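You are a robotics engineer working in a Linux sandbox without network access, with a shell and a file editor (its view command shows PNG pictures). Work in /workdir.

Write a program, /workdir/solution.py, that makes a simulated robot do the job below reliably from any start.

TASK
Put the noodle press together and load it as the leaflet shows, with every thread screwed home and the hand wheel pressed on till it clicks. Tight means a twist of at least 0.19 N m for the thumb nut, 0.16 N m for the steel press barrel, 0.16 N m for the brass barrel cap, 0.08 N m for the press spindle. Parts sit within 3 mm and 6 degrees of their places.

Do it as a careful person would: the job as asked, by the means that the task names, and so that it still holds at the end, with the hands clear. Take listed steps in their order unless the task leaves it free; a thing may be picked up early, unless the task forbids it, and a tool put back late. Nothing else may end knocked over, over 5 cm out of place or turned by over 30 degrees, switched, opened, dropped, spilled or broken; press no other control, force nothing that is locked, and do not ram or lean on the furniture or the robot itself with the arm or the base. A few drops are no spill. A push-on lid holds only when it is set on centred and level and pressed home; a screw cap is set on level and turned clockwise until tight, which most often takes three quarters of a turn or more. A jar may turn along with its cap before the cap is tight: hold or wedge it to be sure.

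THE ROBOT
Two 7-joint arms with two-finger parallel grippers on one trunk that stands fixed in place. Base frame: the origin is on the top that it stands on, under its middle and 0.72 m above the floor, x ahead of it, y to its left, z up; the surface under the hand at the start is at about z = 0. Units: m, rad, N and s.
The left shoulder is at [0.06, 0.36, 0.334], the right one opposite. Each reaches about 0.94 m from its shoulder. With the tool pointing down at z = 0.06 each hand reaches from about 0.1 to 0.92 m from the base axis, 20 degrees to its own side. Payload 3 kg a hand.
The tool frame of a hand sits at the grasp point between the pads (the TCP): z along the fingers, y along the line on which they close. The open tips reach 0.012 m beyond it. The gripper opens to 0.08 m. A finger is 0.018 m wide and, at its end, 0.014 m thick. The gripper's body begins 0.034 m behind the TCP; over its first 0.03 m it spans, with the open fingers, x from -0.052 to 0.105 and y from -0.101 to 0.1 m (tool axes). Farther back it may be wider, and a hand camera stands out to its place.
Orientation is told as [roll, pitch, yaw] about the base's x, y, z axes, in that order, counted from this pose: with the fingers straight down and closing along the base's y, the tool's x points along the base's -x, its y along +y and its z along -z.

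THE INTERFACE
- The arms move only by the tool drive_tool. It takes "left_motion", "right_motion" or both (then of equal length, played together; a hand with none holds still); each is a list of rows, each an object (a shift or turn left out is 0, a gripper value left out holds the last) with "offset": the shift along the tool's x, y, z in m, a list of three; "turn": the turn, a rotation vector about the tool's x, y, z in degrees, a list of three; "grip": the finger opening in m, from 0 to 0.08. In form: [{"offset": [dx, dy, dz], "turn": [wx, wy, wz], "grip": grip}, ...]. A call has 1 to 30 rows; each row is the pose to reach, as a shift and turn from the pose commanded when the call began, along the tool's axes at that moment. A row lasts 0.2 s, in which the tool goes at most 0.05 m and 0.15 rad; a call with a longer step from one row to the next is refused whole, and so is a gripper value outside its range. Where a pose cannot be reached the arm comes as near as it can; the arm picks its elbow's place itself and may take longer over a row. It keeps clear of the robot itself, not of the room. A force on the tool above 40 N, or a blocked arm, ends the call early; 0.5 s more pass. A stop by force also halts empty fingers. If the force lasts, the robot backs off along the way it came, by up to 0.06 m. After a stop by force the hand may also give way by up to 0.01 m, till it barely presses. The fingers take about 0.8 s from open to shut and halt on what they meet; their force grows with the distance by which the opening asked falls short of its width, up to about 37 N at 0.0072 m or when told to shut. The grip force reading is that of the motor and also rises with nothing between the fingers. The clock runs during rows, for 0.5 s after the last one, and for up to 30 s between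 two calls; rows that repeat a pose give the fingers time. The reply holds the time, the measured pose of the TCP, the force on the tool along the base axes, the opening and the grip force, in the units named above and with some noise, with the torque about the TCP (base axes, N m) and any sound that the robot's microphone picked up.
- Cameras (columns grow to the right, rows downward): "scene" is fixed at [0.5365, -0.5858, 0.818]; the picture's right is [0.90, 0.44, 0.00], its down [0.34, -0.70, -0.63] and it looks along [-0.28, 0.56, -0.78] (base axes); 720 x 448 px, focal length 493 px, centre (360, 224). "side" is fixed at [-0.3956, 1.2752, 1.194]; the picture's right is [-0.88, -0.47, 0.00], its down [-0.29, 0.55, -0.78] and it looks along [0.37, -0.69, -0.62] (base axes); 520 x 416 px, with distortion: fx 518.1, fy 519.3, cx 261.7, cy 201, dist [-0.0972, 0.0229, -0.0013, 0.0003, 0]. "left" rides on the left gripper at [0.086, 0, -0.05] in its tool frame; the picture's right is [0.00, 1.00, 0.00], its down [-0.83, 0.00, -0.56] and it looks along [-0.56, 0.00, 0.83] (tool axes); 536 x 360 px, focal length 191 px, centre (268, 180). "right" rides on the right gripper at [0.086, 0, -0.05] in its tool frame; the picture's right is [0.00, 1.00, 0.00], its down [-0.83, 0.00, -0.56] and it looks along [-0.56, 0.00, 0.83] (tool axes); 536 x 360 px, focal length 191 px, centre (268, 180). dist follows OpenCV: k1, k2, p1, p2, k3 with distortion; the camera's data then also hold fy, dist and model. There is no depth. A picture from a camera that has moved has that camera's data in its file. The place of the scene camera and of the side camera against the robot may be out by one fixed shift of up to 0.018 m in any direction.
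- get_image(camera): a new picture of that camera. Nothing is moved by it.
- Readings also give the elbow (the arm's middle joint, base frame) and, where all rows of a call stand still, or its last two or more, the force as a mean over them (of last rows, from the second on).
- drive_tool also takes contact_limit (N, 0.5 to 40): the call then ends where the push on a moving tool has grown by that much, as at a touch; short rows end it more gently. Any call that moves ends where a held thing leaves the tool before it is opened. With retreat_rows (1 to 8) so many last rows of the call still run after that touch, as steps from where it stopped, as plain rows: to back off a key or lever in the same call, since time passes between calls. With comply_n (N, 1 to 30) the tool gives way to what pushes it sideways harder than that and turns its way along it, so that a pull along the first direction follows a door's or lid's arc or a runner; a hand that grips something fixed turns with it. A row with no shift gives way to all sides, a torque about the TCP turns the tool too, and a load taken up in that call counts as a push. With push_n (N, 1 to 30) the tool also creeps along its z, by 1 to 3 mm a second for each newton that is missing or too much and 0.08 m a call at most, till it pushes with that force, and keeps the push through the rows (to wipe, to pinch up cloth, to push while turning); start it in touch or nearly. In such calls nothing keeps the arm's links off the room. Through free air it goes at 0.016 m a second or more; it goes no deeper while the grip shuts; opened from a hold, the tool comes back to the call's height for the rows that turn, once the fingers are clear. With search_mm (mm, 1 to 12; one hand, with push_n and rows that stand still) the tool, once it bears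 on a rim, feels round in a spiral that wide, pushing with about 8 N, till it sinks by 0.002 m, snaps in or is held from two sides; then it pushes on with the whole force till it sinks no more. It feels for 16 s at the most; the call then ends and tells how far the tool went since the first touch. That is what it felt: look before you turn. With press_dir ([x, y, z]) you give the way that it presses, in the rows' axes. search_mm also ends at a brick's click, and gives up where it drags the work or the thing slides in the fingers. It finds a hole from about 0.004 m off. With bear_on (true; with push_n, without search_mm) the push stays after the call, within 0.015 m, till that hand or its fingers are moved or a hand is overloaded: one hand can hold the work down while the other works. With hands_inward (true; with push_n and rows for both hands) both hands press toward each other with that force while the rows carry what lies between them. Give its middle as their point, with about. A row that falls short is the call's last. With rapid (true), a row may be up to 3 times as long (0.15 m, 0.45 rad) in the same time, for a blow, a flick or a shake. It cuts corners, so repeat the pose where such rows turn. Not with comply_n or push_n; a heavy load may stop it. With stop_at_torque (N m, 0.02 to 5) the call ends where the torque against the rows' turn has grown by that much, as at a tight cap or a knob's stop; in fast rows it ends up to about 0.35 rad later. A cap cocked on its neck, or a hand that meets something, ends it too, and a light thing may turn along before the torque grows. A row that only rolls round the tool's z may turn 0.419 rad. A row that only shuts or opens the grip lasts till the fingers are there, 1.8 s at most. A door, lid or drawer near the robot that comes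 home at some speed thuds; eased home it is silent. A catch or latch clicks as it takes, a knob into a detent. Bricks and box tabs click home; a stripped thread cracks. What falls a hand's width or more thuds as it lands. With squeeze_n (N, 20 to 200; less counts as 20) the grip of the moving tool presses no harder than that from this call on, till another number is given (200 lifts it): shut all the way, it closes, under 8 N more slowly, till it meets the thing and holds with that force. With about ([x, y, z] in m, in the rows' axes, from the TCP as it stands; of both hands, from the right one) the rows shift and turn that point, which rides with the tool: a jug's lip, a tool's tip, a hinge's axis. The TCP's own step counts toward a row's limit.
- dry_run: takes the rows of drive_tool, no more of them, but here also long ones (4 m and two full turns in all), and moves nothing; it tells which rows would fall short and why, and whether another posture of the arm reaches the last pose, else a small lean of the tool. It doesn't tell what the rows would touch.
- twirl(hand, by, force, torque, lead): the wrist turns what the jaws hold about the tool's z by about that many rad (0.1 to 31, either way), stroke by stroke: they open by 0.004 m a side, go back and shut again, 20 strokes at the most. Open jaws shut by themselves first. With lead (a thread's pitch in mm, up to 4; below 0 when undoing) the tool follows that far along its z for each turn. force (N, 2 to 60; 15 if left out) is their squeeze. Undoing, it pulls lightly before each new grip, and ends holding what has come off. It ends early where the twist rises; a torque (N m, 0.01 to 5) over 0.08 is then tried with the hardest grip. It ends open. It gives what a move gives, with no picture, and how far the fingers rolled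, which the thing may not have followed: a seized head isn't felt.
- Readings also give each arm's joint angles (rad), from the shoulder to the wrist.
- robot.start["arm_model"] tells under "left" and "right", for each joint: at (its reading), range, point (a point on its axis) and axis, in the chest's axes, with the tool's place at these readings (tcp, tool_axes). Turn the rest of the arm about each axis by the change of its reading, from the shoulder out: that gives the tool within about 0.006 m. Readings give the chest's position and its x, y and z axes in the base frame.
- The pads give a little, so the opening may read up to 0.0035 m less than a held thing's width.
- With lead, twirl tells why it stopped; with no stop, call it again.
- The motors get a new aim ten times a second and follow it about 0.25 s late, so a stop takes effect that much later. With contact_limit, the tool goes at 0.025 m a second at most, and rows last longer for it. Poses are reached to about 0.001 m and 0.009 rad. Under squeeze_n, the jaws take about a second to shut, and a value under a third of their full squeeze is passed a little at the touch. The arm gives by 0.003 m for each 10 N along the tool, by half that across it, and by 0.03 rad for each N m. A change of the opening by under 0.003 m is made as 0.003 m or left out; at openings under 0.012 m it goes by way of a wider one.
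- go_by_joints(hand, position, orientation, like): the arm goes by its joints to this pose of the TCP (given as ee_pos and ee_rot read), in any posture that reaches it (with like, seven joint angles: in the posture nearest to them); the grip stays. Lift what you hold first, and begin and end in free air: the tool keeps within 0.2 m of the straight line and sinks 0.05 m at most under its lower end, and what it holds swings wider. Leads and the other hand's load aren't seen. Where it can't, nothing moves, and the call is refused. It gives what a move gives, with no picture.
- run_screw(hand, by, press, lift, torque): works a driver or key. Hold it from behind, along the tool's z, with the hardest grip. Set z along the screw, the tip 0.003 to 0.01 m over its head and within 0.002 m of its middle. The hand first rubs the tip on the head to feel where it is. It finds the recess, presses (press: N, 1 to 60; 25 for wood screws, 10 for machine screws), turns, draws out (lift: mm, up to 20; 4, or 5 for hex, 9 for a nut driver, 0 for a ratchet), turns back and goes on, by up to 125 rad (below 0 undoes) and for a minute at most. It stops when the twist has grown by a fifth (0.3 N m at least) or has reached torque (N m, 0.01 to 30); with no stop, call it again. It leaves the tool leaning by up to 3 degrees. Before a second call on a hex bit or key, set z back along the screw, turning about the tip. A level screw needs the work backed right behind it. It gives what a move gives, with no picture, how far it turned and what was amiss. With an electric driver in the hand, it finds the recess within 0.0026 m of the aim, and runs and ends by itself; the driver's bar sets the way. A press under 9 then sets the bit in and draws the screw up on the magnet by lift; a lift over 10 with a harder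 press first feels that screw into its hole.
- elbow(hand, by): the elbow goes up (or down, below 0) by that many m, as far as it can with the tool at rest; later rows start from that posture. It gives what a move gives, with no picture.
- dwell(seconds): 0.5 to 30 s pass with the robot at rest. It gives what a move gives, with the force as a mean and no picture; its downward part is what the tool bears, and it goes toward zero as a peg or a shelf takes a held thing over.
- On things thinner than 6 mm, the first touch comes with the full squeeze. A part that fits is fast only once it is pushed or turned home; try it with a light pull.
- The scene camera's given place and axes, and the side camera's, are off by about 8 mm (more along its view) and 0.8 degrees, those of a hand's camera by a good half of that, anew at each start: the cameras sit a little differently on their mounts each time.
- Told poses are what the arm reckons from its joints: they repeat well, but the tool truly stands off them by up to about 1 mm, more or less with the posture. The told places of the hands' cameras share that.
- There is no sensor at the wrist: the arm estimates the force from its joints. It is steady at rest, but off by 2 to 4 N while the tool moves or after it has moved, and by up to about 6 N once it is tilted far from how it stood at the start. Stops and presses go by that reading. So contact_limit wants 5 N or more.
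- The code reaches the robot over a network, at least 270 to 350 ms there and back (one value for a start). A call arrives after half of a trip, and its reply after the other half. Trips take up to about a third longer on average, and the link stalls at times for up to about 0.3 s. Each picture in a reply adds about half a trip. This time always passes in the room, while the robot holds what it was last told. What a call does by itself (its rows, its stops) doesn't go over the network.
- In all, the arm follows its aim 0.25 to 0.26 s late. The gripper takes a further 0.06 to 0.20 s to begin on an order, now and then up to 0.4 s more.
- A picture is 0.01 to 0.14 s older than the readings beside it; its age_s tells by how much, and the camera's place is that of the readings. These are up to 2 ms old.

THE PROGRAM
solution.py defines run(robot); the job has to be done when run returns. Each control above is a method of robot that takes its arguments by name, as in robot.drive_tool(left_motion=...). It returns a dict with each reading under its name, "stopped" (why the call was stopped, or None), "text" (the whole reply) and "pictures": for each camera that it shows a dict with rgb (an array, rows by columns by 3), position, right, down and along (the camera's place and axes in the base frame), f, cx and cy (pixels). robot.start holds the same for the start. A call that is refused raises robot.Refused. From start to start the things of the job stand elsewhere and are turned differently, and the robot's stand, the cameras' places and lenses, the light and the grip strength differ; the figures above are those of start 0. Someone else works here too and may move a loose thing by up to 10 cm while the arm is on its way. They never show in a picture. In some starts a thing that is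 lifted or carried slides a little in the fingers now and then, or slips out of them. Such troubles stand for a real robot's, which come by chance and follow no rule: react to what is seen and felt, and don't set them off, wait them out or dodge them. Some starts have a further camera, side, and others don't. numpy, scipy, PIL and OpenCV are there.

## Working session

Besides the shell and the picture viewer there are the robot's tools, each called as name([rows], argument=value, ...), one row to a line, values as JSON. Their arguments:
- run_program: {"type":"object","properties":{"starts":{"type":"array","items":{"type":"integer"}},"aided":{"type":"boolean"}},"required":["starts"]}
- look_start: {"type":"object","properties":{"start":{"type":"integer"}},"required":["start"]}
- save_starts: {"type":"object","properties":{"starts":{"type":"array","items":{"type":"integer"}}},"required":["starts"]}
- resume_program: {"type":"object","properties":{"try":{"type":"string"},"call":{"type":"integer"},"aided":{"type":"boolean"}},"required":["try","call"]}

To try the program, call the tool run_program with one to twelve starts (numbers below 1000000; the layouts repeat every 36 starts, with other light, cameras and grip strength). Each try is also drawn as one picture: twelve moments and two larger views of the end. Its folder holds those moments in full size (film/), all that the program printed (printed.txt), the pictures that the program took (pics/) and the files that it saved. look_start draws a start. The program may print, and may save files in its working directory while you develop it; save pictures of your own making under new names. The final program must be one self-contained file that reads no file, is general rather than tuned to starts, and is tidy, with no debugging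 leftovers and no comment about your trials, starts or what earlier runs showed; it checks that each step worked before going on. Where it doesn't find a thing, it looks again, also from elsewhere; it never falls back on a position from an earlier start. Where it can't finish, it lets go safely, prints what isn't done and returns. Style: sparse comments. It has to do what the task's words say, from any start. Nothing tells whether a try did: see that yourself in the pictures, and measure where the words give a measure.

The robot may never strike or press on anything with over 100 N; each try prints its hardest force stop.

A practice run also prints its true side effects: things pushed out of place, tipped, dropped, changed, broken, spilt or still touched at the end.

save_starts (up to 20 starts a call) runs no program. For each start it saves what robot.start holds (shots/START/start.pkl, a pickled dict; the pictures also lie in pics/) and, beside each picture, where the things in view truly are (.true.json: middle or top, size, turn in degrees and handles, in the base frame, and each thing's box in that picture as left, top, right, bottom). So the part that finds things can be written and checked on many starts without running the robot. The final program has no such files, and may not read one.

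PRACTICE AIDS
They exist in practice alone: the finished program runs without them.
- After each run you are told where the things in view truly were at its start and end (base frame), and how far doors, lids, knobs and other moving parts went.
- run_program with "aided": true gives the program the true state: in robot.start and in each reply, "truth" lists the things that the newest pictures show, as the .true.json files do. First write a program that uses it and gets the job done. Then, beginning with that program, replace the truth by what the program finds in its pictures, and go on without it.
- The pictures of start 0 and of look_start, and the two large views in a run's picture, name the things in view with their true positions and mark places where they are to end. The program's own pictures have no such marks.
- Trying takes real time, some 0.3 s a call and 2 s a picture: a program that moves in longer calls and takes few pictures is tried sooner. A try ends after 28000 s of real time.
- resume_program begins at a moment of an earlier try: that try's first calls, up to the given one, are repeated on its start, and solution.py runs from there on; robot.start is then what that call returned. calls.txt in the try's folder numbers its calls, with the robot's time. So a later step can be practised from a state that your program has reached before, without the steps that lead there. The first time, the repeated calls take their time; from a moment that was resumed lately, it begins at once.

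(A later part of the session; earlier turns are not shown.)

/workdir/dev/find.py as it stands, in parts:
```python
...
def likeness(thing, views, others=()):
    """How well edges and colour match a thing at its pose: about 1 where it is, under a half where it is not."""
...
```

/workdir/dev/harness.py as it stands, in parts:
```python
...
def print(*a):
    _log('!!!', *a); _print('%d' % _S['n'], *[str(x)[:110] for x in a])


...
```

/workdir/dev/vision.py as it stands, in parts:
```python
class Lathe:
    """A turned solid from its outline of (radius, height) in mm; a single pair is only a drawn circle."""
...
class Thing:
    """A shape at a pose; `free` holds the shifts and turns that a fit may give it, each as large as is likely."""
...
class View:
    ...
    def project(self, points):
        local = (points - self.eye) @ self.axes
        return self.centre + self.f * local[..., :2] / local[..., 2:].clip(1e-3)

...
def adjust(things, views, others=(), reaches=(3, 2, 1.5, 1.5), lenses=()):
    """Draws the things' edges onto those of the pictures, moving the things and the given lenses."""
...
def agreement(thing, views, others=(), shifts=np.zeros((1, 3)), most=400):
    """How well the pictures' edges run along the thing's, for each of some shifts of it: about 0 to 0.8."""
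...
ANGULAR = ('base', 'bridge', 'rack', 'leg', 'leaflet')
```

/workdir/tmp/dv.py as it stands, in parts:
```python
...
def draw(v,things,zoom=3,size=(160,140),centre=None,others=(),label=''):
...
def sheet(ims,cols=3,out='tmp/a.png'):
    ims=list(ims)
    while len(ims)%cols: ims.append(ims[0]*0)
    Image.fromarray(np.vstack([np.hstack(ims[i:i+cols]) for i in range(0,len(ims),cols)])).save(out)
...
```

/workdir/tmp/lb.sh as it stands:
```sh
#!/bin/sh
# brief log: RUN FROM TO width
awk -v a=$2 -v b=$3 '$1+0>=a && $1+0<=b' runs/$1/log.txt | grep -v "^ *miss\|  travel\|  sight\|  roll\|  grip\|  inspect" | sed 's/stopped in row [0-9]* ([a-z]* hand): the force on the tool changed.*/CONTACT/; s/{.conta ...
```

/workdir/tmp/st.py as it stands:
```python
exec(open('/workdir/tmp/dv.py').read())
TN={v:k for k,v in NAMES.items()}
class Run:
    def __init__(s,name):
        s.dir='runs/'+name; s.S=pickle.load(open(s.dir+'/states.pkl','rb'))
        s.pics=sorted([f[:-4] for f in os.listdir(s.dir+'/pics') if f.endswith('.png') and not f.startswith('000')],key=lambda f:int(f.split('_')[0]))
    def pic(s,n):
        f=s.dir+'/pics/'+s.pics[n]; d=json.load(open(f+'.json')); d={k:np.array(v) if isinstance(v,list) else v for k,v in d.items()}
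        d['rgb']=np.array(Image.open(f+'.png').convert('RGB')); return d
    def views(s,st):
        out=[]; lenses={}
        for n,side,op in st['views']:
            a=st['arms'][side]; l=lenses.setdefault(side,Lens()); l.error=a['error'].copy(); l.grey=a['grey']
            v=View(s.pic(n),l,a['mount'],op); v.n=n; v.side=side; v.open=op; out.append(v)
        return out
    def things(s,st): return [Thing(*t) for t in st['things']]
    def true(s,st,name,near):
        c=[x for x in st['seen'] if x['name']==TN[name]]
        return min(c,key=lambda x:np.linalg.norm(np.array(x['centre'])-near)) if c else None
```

View /workdir/tmp/a.png

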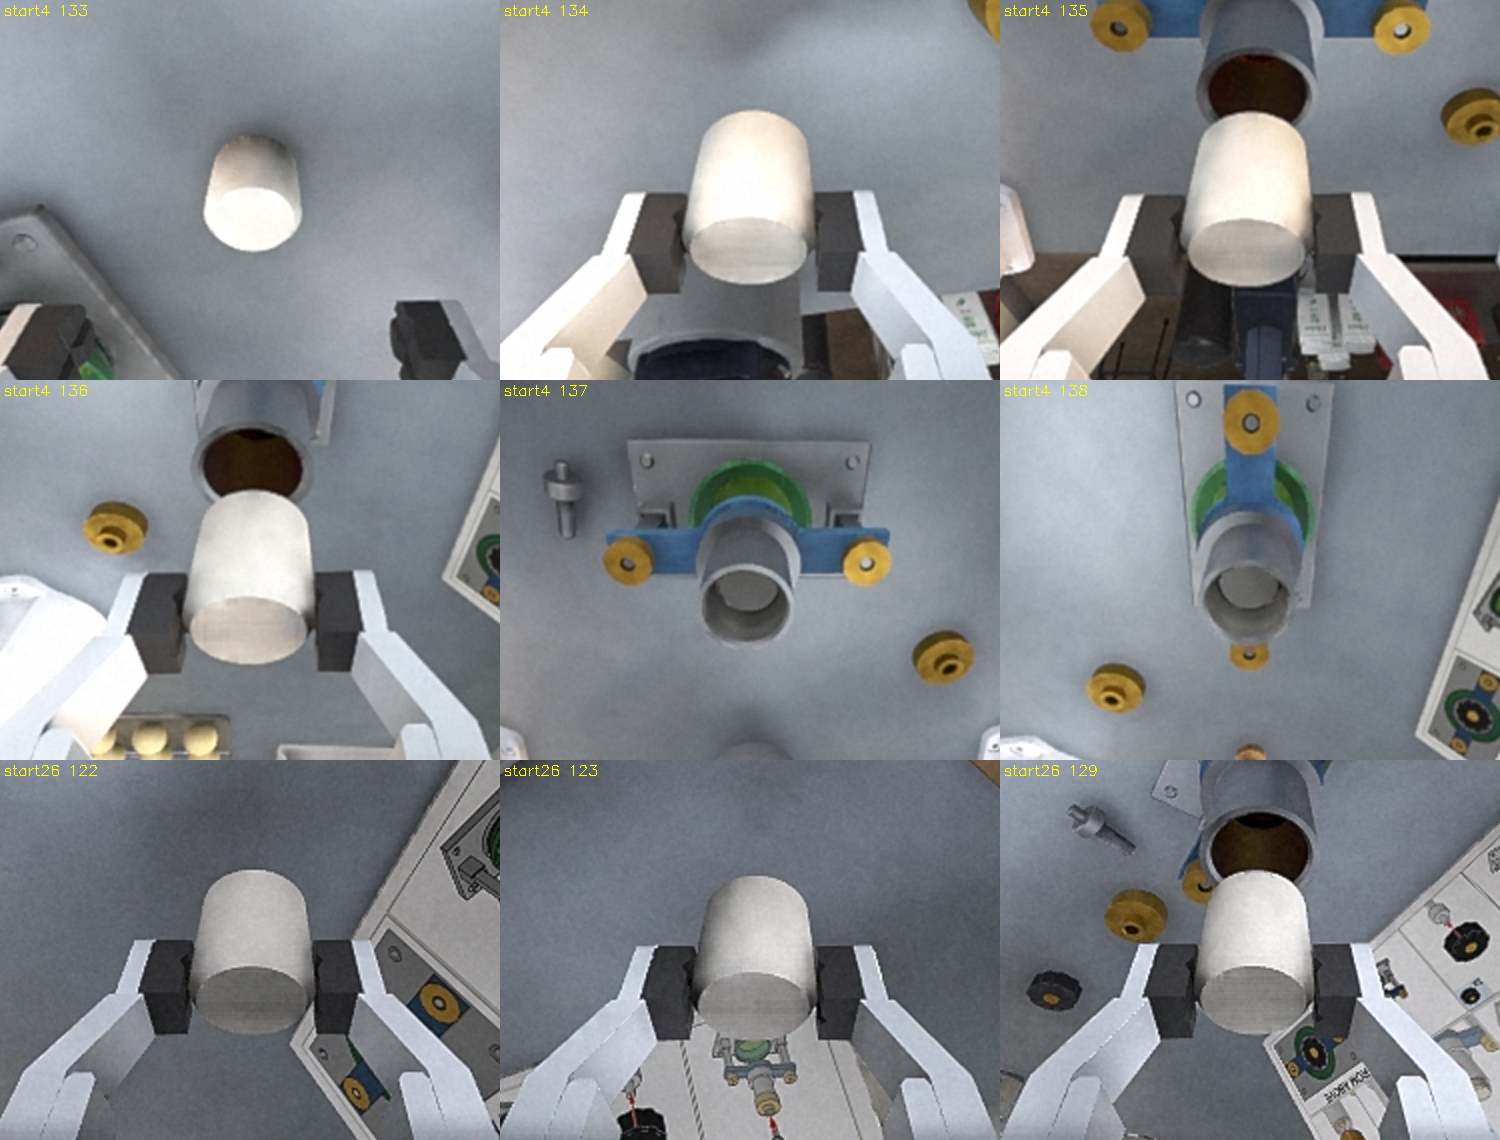

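```bash
cd /workdir; cat > tmp/v2.py <<'E'
exec(open('/workdir/tmp/st.py').read())
def get(run,n,name):
    r=Run(run); st=[s for s in r.S if any(v[0]==n for v in s['views'])][0]
    v=[x for x in r.views(st) if x.n==n][0]; T=r.things(st)
    t=[x for x in T if x.name==name][0]; tr=r.true(st,name,t.middle)
    return v,t,tr,T
ims=[]
sh=[Lathe((0,0),(15.5,0),(17,2),(17,31),(15.3,34),(0,34))]
for run,n in [('024_start4',132),('024_start4',134),('024_start4',137),('024_start26',122),('024_start26',123),('024_start1',112)]:
    v,t,tr,T=get(run,n,'dough'); print(tr)
    t=Thing('dough',np.r_[tr['centre'][:2],tr['foot_top_z'][0]],shape=sh)
    t.free=np.diag([0.002,0.002,0.0005,0,0,0])[:3]
    p0=t.p.copy(); adjust([t],[v],[x for x in T if x.name=='barrel']); print((t.p-p0)*1000)
    ims.append(draw(v,[t],5,(100,110),v.project(t.middle),others=[x for x in T if x.name=='barrel']))
sheet(ims,3)
E
python3 tmp/v2.py
```

```text
{'name': 'rice dough plug', 'centre': [0.168, -0.075, 0.017], 'size': [0.034, 0.034, 0.034], 'yaw': 168.0, 'tilt': 0, 'foot_top_z': [0.0, 0.034]}
[-1.35  0.74 -0.08]
{'name': 'rice dough plug', 'centre': [0.167, -0.075, 0.062], 'size': [0.034, 0.034, 0.034], 'yaw': 168.0, 'tilt': 0, 'foot_top_z': [0.045, 0.079]}
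[-1.92  0.73 -0.52]
{'name': 'rice dough plug', 'centre': [0.315, -0.001, 0.109], 'size': [0.034, 0.034, 0.034], 'yaw': -176.0, 'tilt': 0, 'foot_top_z': [0.092, 0.126]}
[-0.17  1.02 -0.01]
{'name': 'rice dough plug', 'centre': [0.451, -0.199, 0.062], 'size': [0.034, 0.034, 0.034], 'yaw': -80.0, 'tilt': 0, 'foot_top_z': [0.045, 0.079]}
[-0.2  -0.12 -0.23]
{'name': 'rice dough plug', 'centre': [0.439, 0.078, 0.054], 'size': [0.034, 0.034, 0.034], 'yaw': -35.0, 'tilt': 0, 'foot_top_z': [0.037, 0.071]}
[ 2.09 -0.34 -0.29]
{'name': 'rice dough plug', 'centre': [0.231, -0.214, 0.062], 'size': [0.034, 0.034, 0.034], 'yaw': -44.0, 'tilt': 0, 'foot_top_z': [0.045, 0.079]}
[ 0.82 -0.58 -0.66]
```

View /workdir/tmp/a.png

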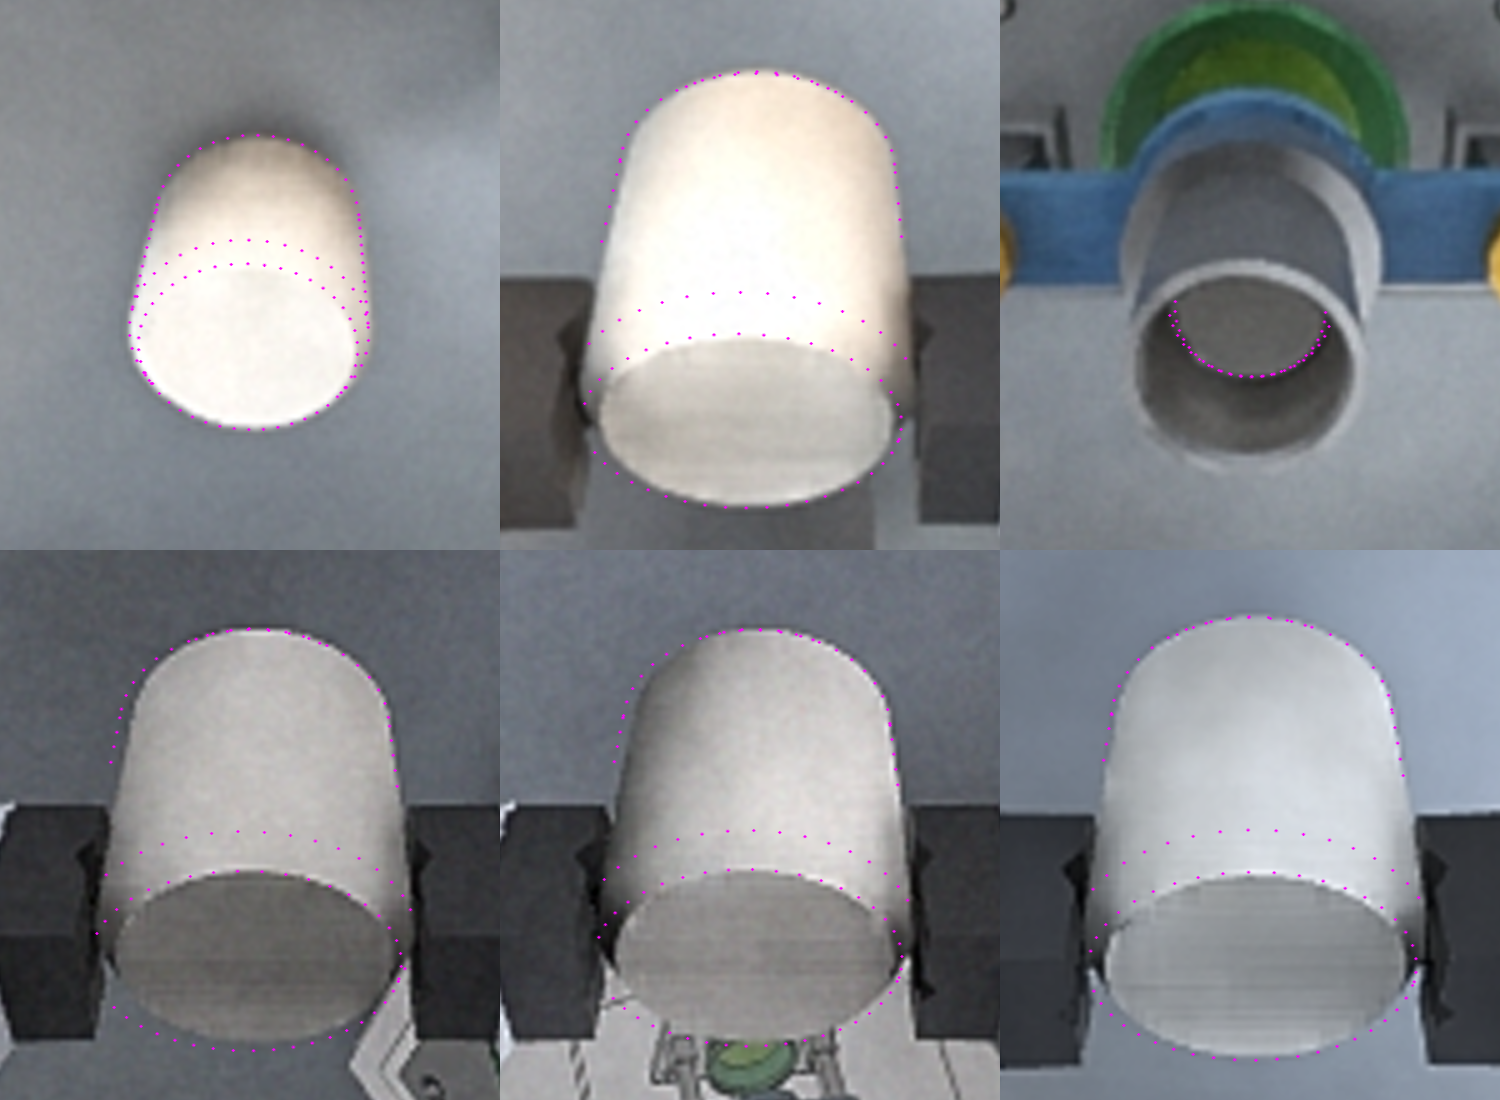

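```bash
cd /workdir; grep -h "open 3[0-5]\.[0-9] [0-9]N" runs/024*/log.txt | grep grip | awk '{for(i=1;i<=NF;i++) if($i=="open") print $(i+1),$(i+2)}' | tr '\n' ';'; echo; tmp/lb.sh 024_start0 690 732 | grep -v DELIVER | head -30; grep -A1 "^ 72[4-9]\|^ 730" runs/024_start0/log.txt | cut -c1-330 | head -20
```

```text
35.1 0N;32.2 1N;35.1 0N;32.2 1N;35.0 0N;32.2 1N;35.0 0N;32.2 1N;35.0 0N;32.3 2N;35.1 0N;32.4 0N;35.1 0N;31.8 0N;35.1 0N;30.6 2N;35.1 0N;32.1 0N;34.7 0N;32.2 1N;
 696 1543.7 refit 1.01 bridge p[316.2  50.2  74.8] yaw 90.6 tilt 0.4 TRUE c[315.  49.  84.] foot 74 yaw 90.0 tilt 0 
 696 1543.7 refit 1.41 barrel p[316.3  50.4  86.4] yaw -29.3 tilt 0.1 TRUE c[315.  49. 118.] foot 86 yaw -61.0 tilt 0 
 696 1543.7 === BUILD ('dough', 0) cpu 72
 696 1543.7 TAKE dough p[  90.9 -206.7    0. ] yaw 0.0 tilt 0.0 TRUE c[  90. -206.   17.] foot 0 yaw -176.0 tilt 0 {}
 705 1558.0 refit 1.16 dough p[  91.1 -205.     0. ] yaw 0.0 tilt 0.0 TRUE c[  90. -206.   17.] foot 0 yaw -176.0 tilt 0 
 707 1559.5    take l [  89.8 -205.8   60.1] [   0.  -23. -105.] F [-0.7  0.7  2. ] open 44.9 0N 
 708 1560.5    take l [  92.  -205.2   42.3] [   0.  -23. -105.] F [-0.3  2.8  0.4] open 44.9 0N stopped in row 7 (left hand): the arm was blocked (arm near the robot's b
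 709 1562.5    take l [  92.6 -205.1   82.2] [   0.  -23. -105.] F [-0.3  2.   0.2] open 44.9 0N 
 709 1563.7 !!! dough: the fingers met something on their way down
 709 1563.7 TAKE dough p[  91.1 -205.     0. ] yaw 0.0 tilt 0.0 TRUE c[  90. -206.   17.] foot 0 yaw -176.0 tilt 0 {}
 717 1575.6 refit 1.17 dough p[  90.8 -205.3   -0.1] yaw 0.0 tilt 0.0 TRUE c[  90. -206.   17.] foot 0 yaw -176.0 tilt 0 
 719 1577.0    take l [  89.9 -206.4   59. ] [   0.  -23. -105.] F [-0.8  1.1  1.7] open 44.9 0N 
 720 1578.5    take l [  91.1 -206.1   34. ] [   0.  -23. -105.] F [-1.5  1.1  2.4] open 44.9 0N 
 723 1583.6    take l [  91.  -205.9   78.8] [   0.  -23. -105.] F [0.4 1.9 0.8] open 32.2 1N 
 724 1585.2 feel 0.65 moved [-0.9 -0.  -2.1] [0.  0.7 0. ] dough p[  91.7 -204.6   47.3] yaw 0.0 tilt 0.8 TRUE c[  90. -206.   62.] foot 45 yaw -177.0 tilt 0 view 143
 724 1585.2 took with left goal dough p[200.  -68.7   0. ] yaw 0.0 tilt 0.0 TRUE c[  90. -206.   62.]  hold [12.4 -0.  29. ]
 726 1588.0 !!! dough: the left arm was held up on its way
 728 1591.2 !!! dough: the left arm was held up on its way
 730 1594.4 !!! dough: the left arm was held up on its way
 724 1585.2 feel 0.65 moved [-0.9 -0.  -2.1] [0.  0.7 0. ] dough p[  91.7 -204.6   47.3] yaw 0.0 tilt 0.8 TRUE c[  90. -206.   62.] foot 45 yaw -177.0 tilt 0 view 143
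 724 1585.2 took with left goal dough p[200.  -68.7   0. ] yaw 0.0 tilt 0.0 TRUE c[  90. -206.   62.]  hold [12.4 -0.  29. ]
 724 1585.2 DELIVER left
 726 1585.2    travel l [ 100.  -189.1   68. ] [  -0.  -21. -100.] F [0.2 2.4 1.5] open 32.2 0N q [ 1.2  0.5  0.3  2.4 -0.2 -0.1 -0.1]  stopped in row 3 (left hand): the arm was blocked (arm near the robot's body); the commanded pose is now the measured one
 726 1588.0 !!! dough: the left arm was held up on its way
 726 1588.0 DELIVER left
 728 1588.0    travel l [ 100.  -189.4   68.2] [  -0.  -21. -100.] F [-0.4  1.4  0.5] open 32.2 1N q [ 1.2  0.5  0.3  2.4 -0.2 -0.1 -0.1]  stopped in row 2 (left hand): the arm was blocked (arm near the robot's body); the commanded pose is now the measured one
 728 1591.2 !!! dough: the left arm was held up on its way
 728 1591.2 DELIVER left
 730 1591.2    travel l [ 102.9 -185.2   65.7] [ -0. -20. -99.] F [0.9 2.4 0.9] open 32.2 0N q [ 1.2  0.5  0.2  2.4 -0.2 -0.1 -0.1]  stopped in row 2 (left hand): the arm was blocked (arm near the robot's body); the commanded pose is now the measured one
 730 1594.4 !!! dough: the left arm was held up on its way
 730 1594.4 DELIVER left
 732 1594.4    travel l [199.6 -69.2  97.1] [ -0. -24. -45.] F [-0.4 -0.5  0.1] open 32.2 1N q [ 2.1  0.3 -0.7  2.7  0.2 -0.2  0.5]  
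```

```bash
cd /workdir; tmp/lb.sh 024_start30 440 599 | grep -v DELIVER | uniq | head -60; grep "^ 459\|^ 597" runs/024_start30/log.txt | cut -c1-330
```

```text
 443 1002.7 refit 1.06 bridge p[314.9   0.   74.7] yaw 90.1 tilt 0.2 TRUE c[314.   0.  84.] foot 74 yaw -90.0 tilt 0 
 443 1002.7 refit 1.02 nut p[315.6  68.2  83.8] yaw -0.1 tilt 0.3 TRUE c[315.  68.  91.] foot 84 yaw -126.0 tilt 0 
 443 1002.7 FASTEN nut p[315.6  68.2  83.8] yaw -0.1 tilt 0.3 TRUE c[315.  68.  91.] foot 84 yaw -126.0 tilt 0 [ 0.8 -0.3]
 444 1002.7    fasten r [315.   67.8 124.8] [  0.   0. 124.] F [-1.9 -1.8  1.2] open 36.7 0N 
 445 1004.6    fasten r [315.   67.8  98.9] [  0.   0. 124.] F [-1.  -0.1  2.7] open 36.7 0N 
 446 1007.0    fasten r [315.3  67.6  98.8] [ 0. -0. 64.] F [-0.3 -1.4  1.1] open 41.1 0N {'by': 6.0, 'force': 15, 'torque': 0.28, 'lead': 1.25} fingers rolled: 0.855 sto
 454 1033.1 refit 0.97 bridge p[314.7   0.1  75.1] yaw 90.2 tilt 0.2 TRUE c[314.   0.  84.] foot 74 yaw -90.0 tilt 0 
 454 1033.1 refit 1.17 nut p[315.3  68.3  84. ] yaw -0.1 tilt 0.7 TRUE c[315.  68.  91.] foot 84 yaw -126.0 tilt 0 
 454 1033.1 === BUILD ('die', 0) cpu 53
 454 1033.1 TAKE die p[ 246.  -180.2    0. ] yaw 0.0 tilt 0.0 TRUE c[ 247. -179.    4.] foot 0 yaw 73.0 tilt 0 {}
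 459 1046.0 !!! die: the left arm was held up on its way
 459 1046.0 TAKE die p[ 246.  -180.2    0. ] yaw 0.0 tilt 0.0 TRUE c[ 247. -179.    4.] foot 0 yaw 73.0 tilt 0 {}
 468 1058.1 refit 1.07 die p[ 246.4 -179.2    0.3] yaw 0.0 tilt 0.0 TRUE c[ 247. -179.    4.] foot 0 yaw 73.0 tilt 0 
 470 1059.4    take l [ 247.9 -178.5   39.5] [ -0.   0. -90.] F [0.7 0.8 0.7] open 54.7 0N 
 471 1060.4    take l [ 247.1 -179.5   15. ] [  0.   0. -90.] F [-0.3  1.1  0.9] open 54.7 0N 
 473 1064.8    take l [ 246.9 -178.9   60.3] [  0.   0. -90.] F [-1.1 -0.7  2.1] open 11.1 0N stopped in row 4 (left hand): the held thing left the tool; the commanded po
 473 1066.5 !!! die: it is not in the fingers
 473 1066.5 HUNT die p[ 246.  -178.6    0. ] yaw 0.0 tilt 0.0 TRUE c[ 246. -178.    4.] foot 0 yaw 73.0 tilt 0
 492 1095.0 seek [('die p[ 245.5 -178.6    0. ] yaw 0.0 tilt 0.0 TRUE c[ 246. -1', '1.06')]
 503 1110.5 seek [('die p[ 245.1 -178.4    0. ] yaw 0.0 tilt 0.0 TRUE c[ 246. -1', '1.07')]
 503 1110.5 hunted die p[ 245.1 -178.4    0. ] yaw 0.0 tilt 0.0 TRUE c[ 246. -178.    4.] foot 0 yaw 73.0 tilt 0
 503 1110.5 TAKE die p[ 245.1 -178.4    0. ] yaw 0.0 tilt 0.0 TRUE c[ 246. -178.    4.] foot 0 yaw 73.0 tilt 0 {}
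 511 1119.6 refit 1.09 die p[ 245.1 -178.2    0.3] yaw 0.0 tilt 0.0 TRUE c[ 246. -178.    4.] foot 0 yaw 73.0 tilt 0 
 513 1121.0    take l [ 245.7 -178.6   40.4] [   0.   -0. -150.] F [-0.6  0.3  1.2] open 54.9 0N 
 514 1122.0    take l [ 245.9 -177.6   14.4] [  -0.    0. -150.] F [0.5 0.  2. ] open 54.9 0N 
 516 1126.2    take l [ 246.2 -177.6   59.7] [  -0.    0. -150.] F [-0.8  1.6 -0.2] open 42.3 45N 
 517 1127.8 feel 0.67 moved [-0.  0.  0.] [-0.  0.  0.] die p[ 245.2 -177.6   45.2] yaw -0.0 tilt 0.2 TRUE c[ 246. -178.   49.] foot 45 yaw 73.0 tilt 0 view 101
 517 1127.8 took with left goal die p[314.7   0.1  92.6] yaw 90.2 tilt 0.0 TRUE c[ 246. -178.   49.] f hold [-0.1  0.  14.3]
 527 1140.7 feel 0.59 moved [-0. -0.  0.] [-0.  0.  0.] die p[314.2   0.2 124.6] yaw 44.8 tilt 0.3 TRUE c[315.   0. 128.] foot 124 yaw 118.0 tilt 0 view 102
 527 1140.7 refit 0.82 bridge p[313.4  -0.4  74.5] yaw 90.4 tilt 0.2 TRUE c[314.   0.  84.] foot 74 yaw -90.0 tilt 0 
 528 1140.7    insert l [314.2  -0.  111.4] [  -0.   -0. -104.] F [1.  1.  1.7] open 42.3 45N 
 529 1142.5    insert l [314.6  -0.  106.3] [  -0.    0. -104.] F [1.5 1.9 1.8] open 42.3 45N 
 538 1155.2 refit 1.00 bridge p[313.6  -0.5  74.7] yaw 90.5 tilt 0.2 TRUE c[314.   0.  84.] foot 74 yaw -90.0 tilt 0 
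 538 1155.2 refit 1.16 die p[313.9  -0.5  84.8] yaw 45.4 tilt 0.5 TRUE c[315.   0.  88.] foot 84 yaw 119.0 tilt 0 
 538 1155.2 === BUILD ('ring', 0) cpu 57
 538 1155.2 TAKE ring p[ 261.5 -258.7    0. ] yaw 0.0 tilt 0.0 TRUE c[ 262. -257.    4.] foot 0 yaw 56.0 tilt 0 {}
 546 1165.5 refit 0.71 ring p[ 261.6 -257.2    0.7] yaw 0.0 tilt 0.0 TRUE c[ 262. -257.    4.] foot 0 yaw 56.0 tilt 0 
 548 1167.1    take l [ 279.7 -247.3   41. ] [ -0.   0. -60.] F [-1.1  1.6  2.8] open 16.8 0N 
 549 1168.1    take l [ 279.1 -246.6   15.1] [ -0.   0. -60.] F [0.4 1.2 0.8] open 16.8 0N 
 551 1171.8    take l [ 279.6 -246.4   59.8] [ -0.   0. -60.] F [-0.9  1.3  0.2] open 4.2 45N 
 552 1173.4 feel 0.41 moved [ 0. -0.  0.] [-0. -0. -0.] ring p[ 261.8 -257.    45.3] yaw -0.0 tilt 0.1 TRUE c[ 263. -256.   49.] foot 45 yaw 55.0 tilt 0 view 108
 552 1173.4 took with left goal ring p[313.6  -0.5  92.2] yaw 90.5 tilt 0.0 TRUE c[ 263. -256.   49.]  hold [ -0.8 -19.8  14.5]
 554 1176.8 !!! seal ring: it is not in the fingers
 554 1176.8 HUNT ring p[312.2  -0.    0. ] yaw -0.0 tilt 0.1 TRUE c[265. -42.  29.] foot 10 yaw -173.0 tilt 148
 582 1218.0 seek [('ring p[258.8 -54.    0. ] yaw 0.0 tilt 0.0 TRUE c[258. -52. ', '0.45')]
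 587 1224.5 seek []
 587 1224.5 hunted ring p[256.1 -55.2   2.8] yaw -0.6 tilt 19.5 TRUE c[258. -52.  12.] foot -4 yaw -143.0 tilt 156
 587 1224.5 TAKE ring p[256.1 -55.2   2.8] yaw -0.6 tilt 19.5 TRUE c[258. -52.  12.] foot -4 yaw -143.0 tilt 156 {}
 594 1239.7 refit 0.86 ring p[262.1 -51.5   2.8] yaw -0.6 tilt 19.5 TRUE c[258. -52.  12.] foot -4 yaw -143.0 tilt 156 
 594 1239.7 take: replan
 594 1239.7 TAKE ring p[262.1 -51.5   2.8] yaw -0.6 tilt 19.5 TRUE c[258. -52.  12.] foot -4 yaw -143.0 tilt 156 {}
 594 1239.7 !!! seal ring: no hand can take it where it lies
 594 1239.7 TAKE ring p[262.1 -51.5   2.8] yaw -0.6 tilt 19.5 TRUE c[258. -52.  12.] foot -4 yaw -143.0 tilt 156 {}
 594 1239.7 !!! seal ring: no hand can take it where it lies
 594 1239.7 TAKE ring p[262.1 -51.5   2.8] yaw -0.6 tilt 19.5 TRUE c[258. -52.  12.] foot -4 yaw -143.0 tilt 156 {}
 594 1239.7 !!! seal ring: no hand can take it where it lies
 594 1239.7 TAKE ring p[262.1 -51.5   2.8] yaw -0.6 tilt 19.5 TRUE c[258. -52.  12.] foot -4 yaw -143.0 tilt 156 {}
 594 1239.7 !!! seal ring: no hand can take it where it lies
 594 1239.7 TAKE ring p[262.1 -51.5   2.8] yaw -0.6 tilt 19.5 TRUE c[258. -52.  12.] foot -4 yaw -143.0 tilt 156 {}
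 594 1239.7 !!! seal ring: no hand can take it where it lies
 459 1040.0    travel l [481.2   9.4 149.6] [  0.   1. -66.] F [0.4 0.  0.8] open 79.7 0N q [ 0.5  0.3  0.2  2.2 -0.1  0.7 -0.4]  
 459 1046.0 !!! die: the left arm was held up on its way
 459 1046.0 TAKE die p[ 246.  -180.2    0. ] yaw 0.0 tilt 0.0 TRUE c[ 247. -179.    4.] foot 0 yaw 73.0 tilt 0 {}
 597 1271.6    travel l [464.4 580.3 273.7] [1. 0. 2.] F [ 0.5 -0.1  1.6] open 80.0 0N q [ 0.2 -0.2 -0.7  2.4 -0.2  0.9 -0.3]  
 597 1277.3 !!! the left arm was held up on its way
```

```bash
cd /workdir; tmp/lb.sh 024_start21 195 345 | grep -v "DELIVER\|  take\|refit.*base" | uniq | head -40; echo ....; tmp/lb.sh 024_start21 575 690 | grep -v "DELIVER\|  take\|refit.*base" | uniq | head -40
```

```text
 200  312.8 refit 1.06 leg p[313.2 -68.3   9.6] yaw -0.4 tilt 0.8 TRUE c[315. -68.  53.] foot 10 yaw 179.0 tilt 0 
 200  312.8 === BUILD ('leg', 1) cpu 42
 200  312.8 TAKE leg p[416.7 243.7   5. ] yaw 87.6 tilt 0.0 TRUE c[421. 248.  48.] foot 5 yaw -100.0 tilt 0 {}
 208  324.2 refit 1.01 leg p[419.7 248.7   4.7] yaw 81.6 tilt 0.0 TRUE c[421. 248.  48.] foot 5 yaw -100.0 tilt 0 
 213  332.1 !!! leg: it is not in the fingers
 213  332.1 HUNT leg p[420.3 249.    0. ] yaw 81.6 tilt 0.0 TRUE c[422. 247.  48.] foot 5 yaw -99.0 tilt 1
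 230  357.5 seek [('leg p[419.9 247.7   5. ] yaw 80.3 tilt 0.0 TRUE c[422. 248. ', '0.71'), ('leg p[503.7 152.4   7. ] yaw -89.0 tilt 90.0 TRUE c[422. 248', '0.65'), ('le
 241  376.6 seek [('leg p[420. 248.   5.] yaw 80.4 tilt 0.0 TRUE c[422. 248.  48', '1.00')]
 241  376.6 hunted leg p[420. 248.   5.] yaw 80.4 tilt 0.0 TRUE c[422. 248.  48.] foot 5 yaw -99.0 tilt 0
 241  376.6 TAKE leg p[420. 248.   5.] yaw 80.4 tilt 0.0 TRUE c[422. 248.  48.] foot 5 yaw -99.0 tilt 0 {}
 249  389.4 refit 1.00 leg p[420.  248.6   4.7] yaw 80.5 tilt 0.0 TRUE c[422. 248.  48.] foot 5 yaw -99.0 tilt 0 
 255  397.6 feel 1.06 moved [ 0. -0.  0.] [ 0. -0. -0.] leg p[419.2 249.1  49.2] yaw 80.8 tilt 0.1 TRUE c[421. 249.  92.] foot 49 yaw -99.0 tilt 0 view 54
 255  397.6 took with left goal leg p[314.4  68.6   8.6] yaw 89.7 tilt 0.0 TRUE c[315. -68.  53.] foot hold [-0.1  0.  57.1]
 263  408.2 feel 0.93 moved [0. 0. 0.] [ 0.  0. -0.] leg p[314.4  69.1  58.3] yaw 89.8 tilt 0.4 TRUE c[316.  68. 102.] foot 59 yaw -90.0 tilt 0 view 55
 264  408.2    insert l [315.3  68.4  88.8] [   0.    0. -180.] F [ 0.8 -1.9  0.2] open 14.1 34N 
 265  410.1    insert l [315.5  67.8  66.8] [  0.   0. 180.] F [0.3 0.4 0.1] open 14.1 34N CONTACT
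 274  424.9 refit 1.04 leg p[313.   67.9  10.6] yaw 90.0 tilt 0.5 TRUE c[315.  68.  53.] foot 10 yaw -90.0 tilt 0 
 274  424.9 === BUILD ('bridge', 0) cpu 51
 274  424.9 TAKE bridge p[425.  20.   0.] yaw 71.2 tilt 0.0 TRUE c[426.  20.  10.] foot 0 yaw -109.0 tilt 0 {}
 282  435.2 refit 1.13 bridge p[424.6  20.7   0.6] yaw 71.1 tilt 0.0 TRUE c[426.  20.  10.] foot 0 yaw -109.0 tilt 0 
 288  443.6 feel 0.67 moved [-0.  -0.2  0. ] [ 0.  -0.  -0.1] bridge p[423.7  20.8  45.6] yaw 71.3 tilt 0.0 TRUE c[425.  20.  55.] foot 45 yaw -109.0 tilt 0 view 61
 288  443.6 took with left goal bridge p[312.8   0.4  73.3] yaw 89.6 tilt 0.0 TRUE c[425.  20.  55.] f hold [-0.3 -0.2 22.8]
 290  445.8 !!! bridge: it is not in the fingers
 290  445.8 HUNT bridge p[424.3  20.8   0. ] yaw 71.3 tilt 0.0 TRUE c[411.  25.  10.] foot 0 yaw -108.0 tilt 1
 307  473.0 seek [('bridge p[409.1  25.1   0. ] yaw 72.1 tilt 0.0 TRUE c[411.  2', '1.00')]
 318  490.2 seek [('bridge p[409.1  24.9   0. ] yaw 72.2 tilt 0.0 TRUE c[411.  2', '1.13')]
 318  490.2 hunted bridge p[409.1  24.9   0. ] yaw 72.2 tilt 0.0 TRUE c[411.  25.  10.] foot 0 yaw -108.0 tilt 0
 318  490.2 TAKE bridge p[409.1  24.9   0. ] yaw 72.2 tilt 0.0 TRUE c[411.  25.  10.] foot 0 yaw -108.0 tilt 0 {}
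 327  502.6 refit 1.13 bridge p[409.1  25.1   0.6] yaw 72.1 tilt 0.0 TRUE c[411.  25.  10.] foot 0 yaw -108.0 tilt 0 
 333  511.0 feel 0.70 moved [ 0.1 -0.2  0. ] [-0.   0.  -0.1] bridge p[409.1  24.9  46. ] yaw 72.2 tilt 0.1 TRUE c[411.  24.  55.] foot 45 yaw -108.0 tilt 0 view 71
 333  511.0 took with left goal bridge p[312.8   0.4  73.3] yaw 89.6 tilt 0.0 TRUE c[411.  24.  55.] f hold [ 0.6 -0.2 23.5]
 343  523.1 feel 0.81 moved [ 0.2 -0.   0. ] [-0.   0.  -0.1] bridge p[313.3   0.4 124.9] yaw 89.8 tilt 0.5 TRUE c[315.  -1. 134.] foot 123 yaw -89.0 tilt 0 view 72
 344  523.1    insert l [315.4   0.  121.6] [   0.   -0. -136.] F [-0.4 -2.3 -1.7] open 50.7 34N 
 345  525.0    insert l [316.2  -1.3  98.3] [   0.    0. -136.] F [ 0.5 -1.8 -0.5] open 50.7 33N CONTACT
....
 579 1284.0 refit 1.00 bridge p[313.1  -0.1  74.1] yaw 90.1 tilt 0.4 TRUE c[315.  -1.  84.] foot 74 yaw -90.0 tilt 0 
 579 1284.0 refit 1.12 die p[313.5   0.1  84.5] yaw 30.1 tilt 0.2 TRUE c[315.   0.  88.] foot 84 yaw -134.0 tilt 0 
 579 1284.0 === BUILD ('ring', 0) cpu 66
 579 1284.0 TAKE ring p[197.8 -39.5   0. ] yaw 0.0 tilt 0.0 TRUE c[200. -40.   4.] foot 0 yaw -160.0 tilt 0 {}
 585 1290.9 refit 0.75 ring p[198.5 -39.7   0. ] yaw 0.0 tilt 0.0 TRUE c[200. -40.   4.] foot 0 yaw -160.0 tilt 0 
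 591 1299.5 feel 0.26 moved [-0. -0.  0.] [ 0. -0.  0.] ring p[198.2 -39.   44.4] yaw 0.0 tilt 0.1 TRUE c[199. -40.  48.] foot 44 yaw -159.0 tilt 0 view 118
 591 1299.5 took with left goal ring p[313.2  -0.1  91.6] yaw 90.1 tilt 0.0 TRUE c[199. -40.  48.] foo hold [ -0.3 -19.8  15. ]
 594 1304.0 !!! seal ring: it is not in the fingers
 594 1304.0 HUNT ring p[312.8  -0.1   0. ] yaw 0.0 tilt 0.1 TRUE c[238.  -3.   7.] foot 0 yaw -169.0 tilt 8
 623 1348.7 seek [('ring p[235.3  -2.    0. ] yaw 0.0 tilt 0.0 TRUE c[237.  -3. ', '0.74')]
 632 1360.8 seek []
 632 1360.8 hunted ring p[235.3  -2.8  -0.8] yaw 0.1 tilt 2.0 TRUE c[237.  -3.   4.] foot 0 yaw -169.0 tilt 0
 632 1360.8 TAKE ring p[235.3  -2.8  -0.8] yaw 0.1 tilt 2.0 TRUE c[237.  -3.   4.] foot 0 yaw -169.0 tilt 0 {}
 638 1377.4 refit 0.42 ring p[236.5  -2.9  -0.8] yaw 0.1 tilt 2.0 TRUE c[237.  -3.   4.] foot 0 yaw -169.0 tilt 0 
 638 1377.4 !!! seal ring: it was not where it had been
 638 1377.4 HUNT ring p[235.3  -2.8  -0.8] yaw 0.1 tilt 2.0 TRUE c[237.  -3.   4.] foot 0 yaw -169.0 tilt 0
 656 1404.2 seek [('ring p[235.9  -2.4   0. ] yaw 0.0 tilt 0.0 TRUE c[237.  -3. ', '0.77')]
 668 1420.2 seek []
 668 1420.2 hunted ring p[235.9  -2.2   0.9] yaw 0.1 tilt 4.5 TRUE c[237.  -3.   4.] foot 0 yaw -169.0 tilt 0
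 668 1420.2 TAKE ring p[235.9  -2.2   0.9] yaw 0.1 tilt 4.5 TRUE c[237.  -3.   4.] foot 0 yaw -169.0 tilt 0 {}
 675 1433.2 refit 0.65 ring p[236.7  -2.6   0.9] yaw 0.1 tilt 4.5 TRUE c[237.  -3.   4.] foot 0 yaw -169.0 tilt 0 
 681 1442.0 feel 0.21 moved [-0.  0.  0.] [-0. -0. -0.] ring p[236.7  -3.1  45.7] yaw 0.2 tilt 4.4 TRUE c[238.  -4.  49.] foot 45 yaw -172.0 tilt 0 view 137
 681 1442.0 took with left goal ring p[313.2  -0.1  91.6] yaw 90.1 tilt 0.0 TRUE c[238.  -4.  49.] foo hold [ 0.1 19.8 15.2]
 686 1447.5 feel 0.12 moved [-0.  0.  0.] [-0.  0. -0.] ring p[313.6   0.4 123.3] yaw 14.9 tilt 0.3 TRUE c[315.  -1. 126.] foot 120 yaw -157.0 tilt 5 view 138
 686 1447.5 refit 0.91 bridge p[313.5  -0.3  74.1] yaw 90.0 tilt 0.4 TRUE c[315.  -1.  84.] foot 74 yaw -90.0 tilt 0 
 687 1447.5    insert l [309.3 -19.  112.2] [  0.  -1. -15.] F [ 0.6 -0.2  1. ] open 4.2 34N 
 688 1449.7    insert l [310.  -20.  109.3] [ -0.  -0. -15.] F [ 1.4 -0.5  0.2] open 4.2 34N CONTACT
 689 1451.6    insert l [309.8 -20.3 112.4] [  0.  -1. -15.] F [ 1.5 -1.1 -0.6] open 4.2 34N 
 690 1452.6    insert l [311.1 -20.2 112.2] [ -0.  -0. -15.] F [ 0.  -1.6  1.1] open 4.2 34N 
```

```bash
cd /workdir; grep -h "ring.*view" runs/024_start21/log.txt | sed 's/p\[.*view/view/' | head -20;  grep -h "ring.*view" runs/024_start30/log.txt | sed 's/p\[.*view/view/' | head; cat > tmp/v2.py <<'E'
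exec(open('/workdir/tmp/st.py').read())
def get(run,n,name):
    r=Run(run); st=[s for s in r.S if any(v[0]==n for v in s['views'])][-1]
    v=[x for x in r.views(st) if x.n==n][0]; T=r.things(st)
    c=[x for x in T if x.name==name]; t=c[0] if c else None; tr=r.true(st,name,t.middle if t else v.eye)
    return v,t,tr,T
def panel(name,picks,sh=None,zoom=4,size=(125,100),fit=True):
    ims=[]
    for run,n in picks:
        v,t,tr,T=get(run,n,name)
        t=Thing(name,np.r_[tr['centre'][:2],tr['foot_top_z'][0]],t.R if t and name in ANGULAR else np.eye(3),shape=sh)
        oth=[x for x in T if x.name!=name and np.linalg.norm(x.middle-t.middle)<0.15]
        t.free=np.diag([0.002,0.002,0.0005,0,0,0])[:3]
        p0=t.p.copy()
        if fit: adjust([t],[v],oth)
        print(run,n,(t.p-p0)*1000,'agree %.2f like %.2f'%(agreement(t,[v],oth)[0],likeness(t,[v],oth)),tr['tilt'])
        ims.append(draw(v,[t],zoom,size,v.project(t.middle),others=oth,label=str(n)))
    sheet(ims,3)
E
cat > tmp/v3.py <<'E'
exec(open('/workdir/tmp/v2.py').read())
panel('ring',[('024_start21',116),('024_start21',118),('024_start21',126),('024_start1',91),('024_start1',93),('024_start1',95),('024_start30',108),('024_start4',115),('024_start4',117)])
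E
python3 tmp/v3.py
```

```text
 585 1290.9 refit 0.75 ring views [117]
 591 1299.5 feel 0.26 moved [-0. -0.  0.] [ 0. -0.  0.] ring view 118
 638 1377.4 refit 0.42 ring views [128]
 638 1377.4 refit 0.42 ring views [128]
 675 1433.2 refit 0.65 ring views [136]
 681 1442.0 feel 0.21 moved [-0.  0.  0.] [-0. -0. -0.] ring view 137
 686 1447.5 feel 0.12 moved [-0.  0.  0.] [-0.  0. -0.] ring view 138
 715 1486.3 refit 0.60 ring views [139, 140]
 546 1165.5 refit 0.71 ring views [106, 107]
 552 1173.4 feel 0.41 moved [ 0. -0.  0.] [-0. -0. -0.] ring view 108
 594 1239.7 refit 0.86 ring views [117]
024_start21 116 [-2.57  0.26 -0.02] agree 0.65 like 1.13 0
024_start21 118 [-1.29  0.88  0.58] agree 0.56 like 0.28 0
024_start21 126 [-0.95  0.4   0.05] agree 0.71 like 0.00 0
024_start1 91 [ 0.45 -0.54 -0.03] agree 0.72 like 0.89 0
024_start1 93 [ 0.11 -0.68  0.25] agree 0.63 like 0.53 0
024_start1 95 [-0.47 -0.67  0.38] agree 0.68 like 0.71 0
024_start30 108 [-0.9  -0.39  0.22] agree 0.60 like 0.36 0
024_start4 115 [ 1.14  0.06 -0.04] agree 0.60 like 0.51 0
024_start4 117 [ 0.63  0.24 -0.08] agree 0.71 like 0.61 0
```

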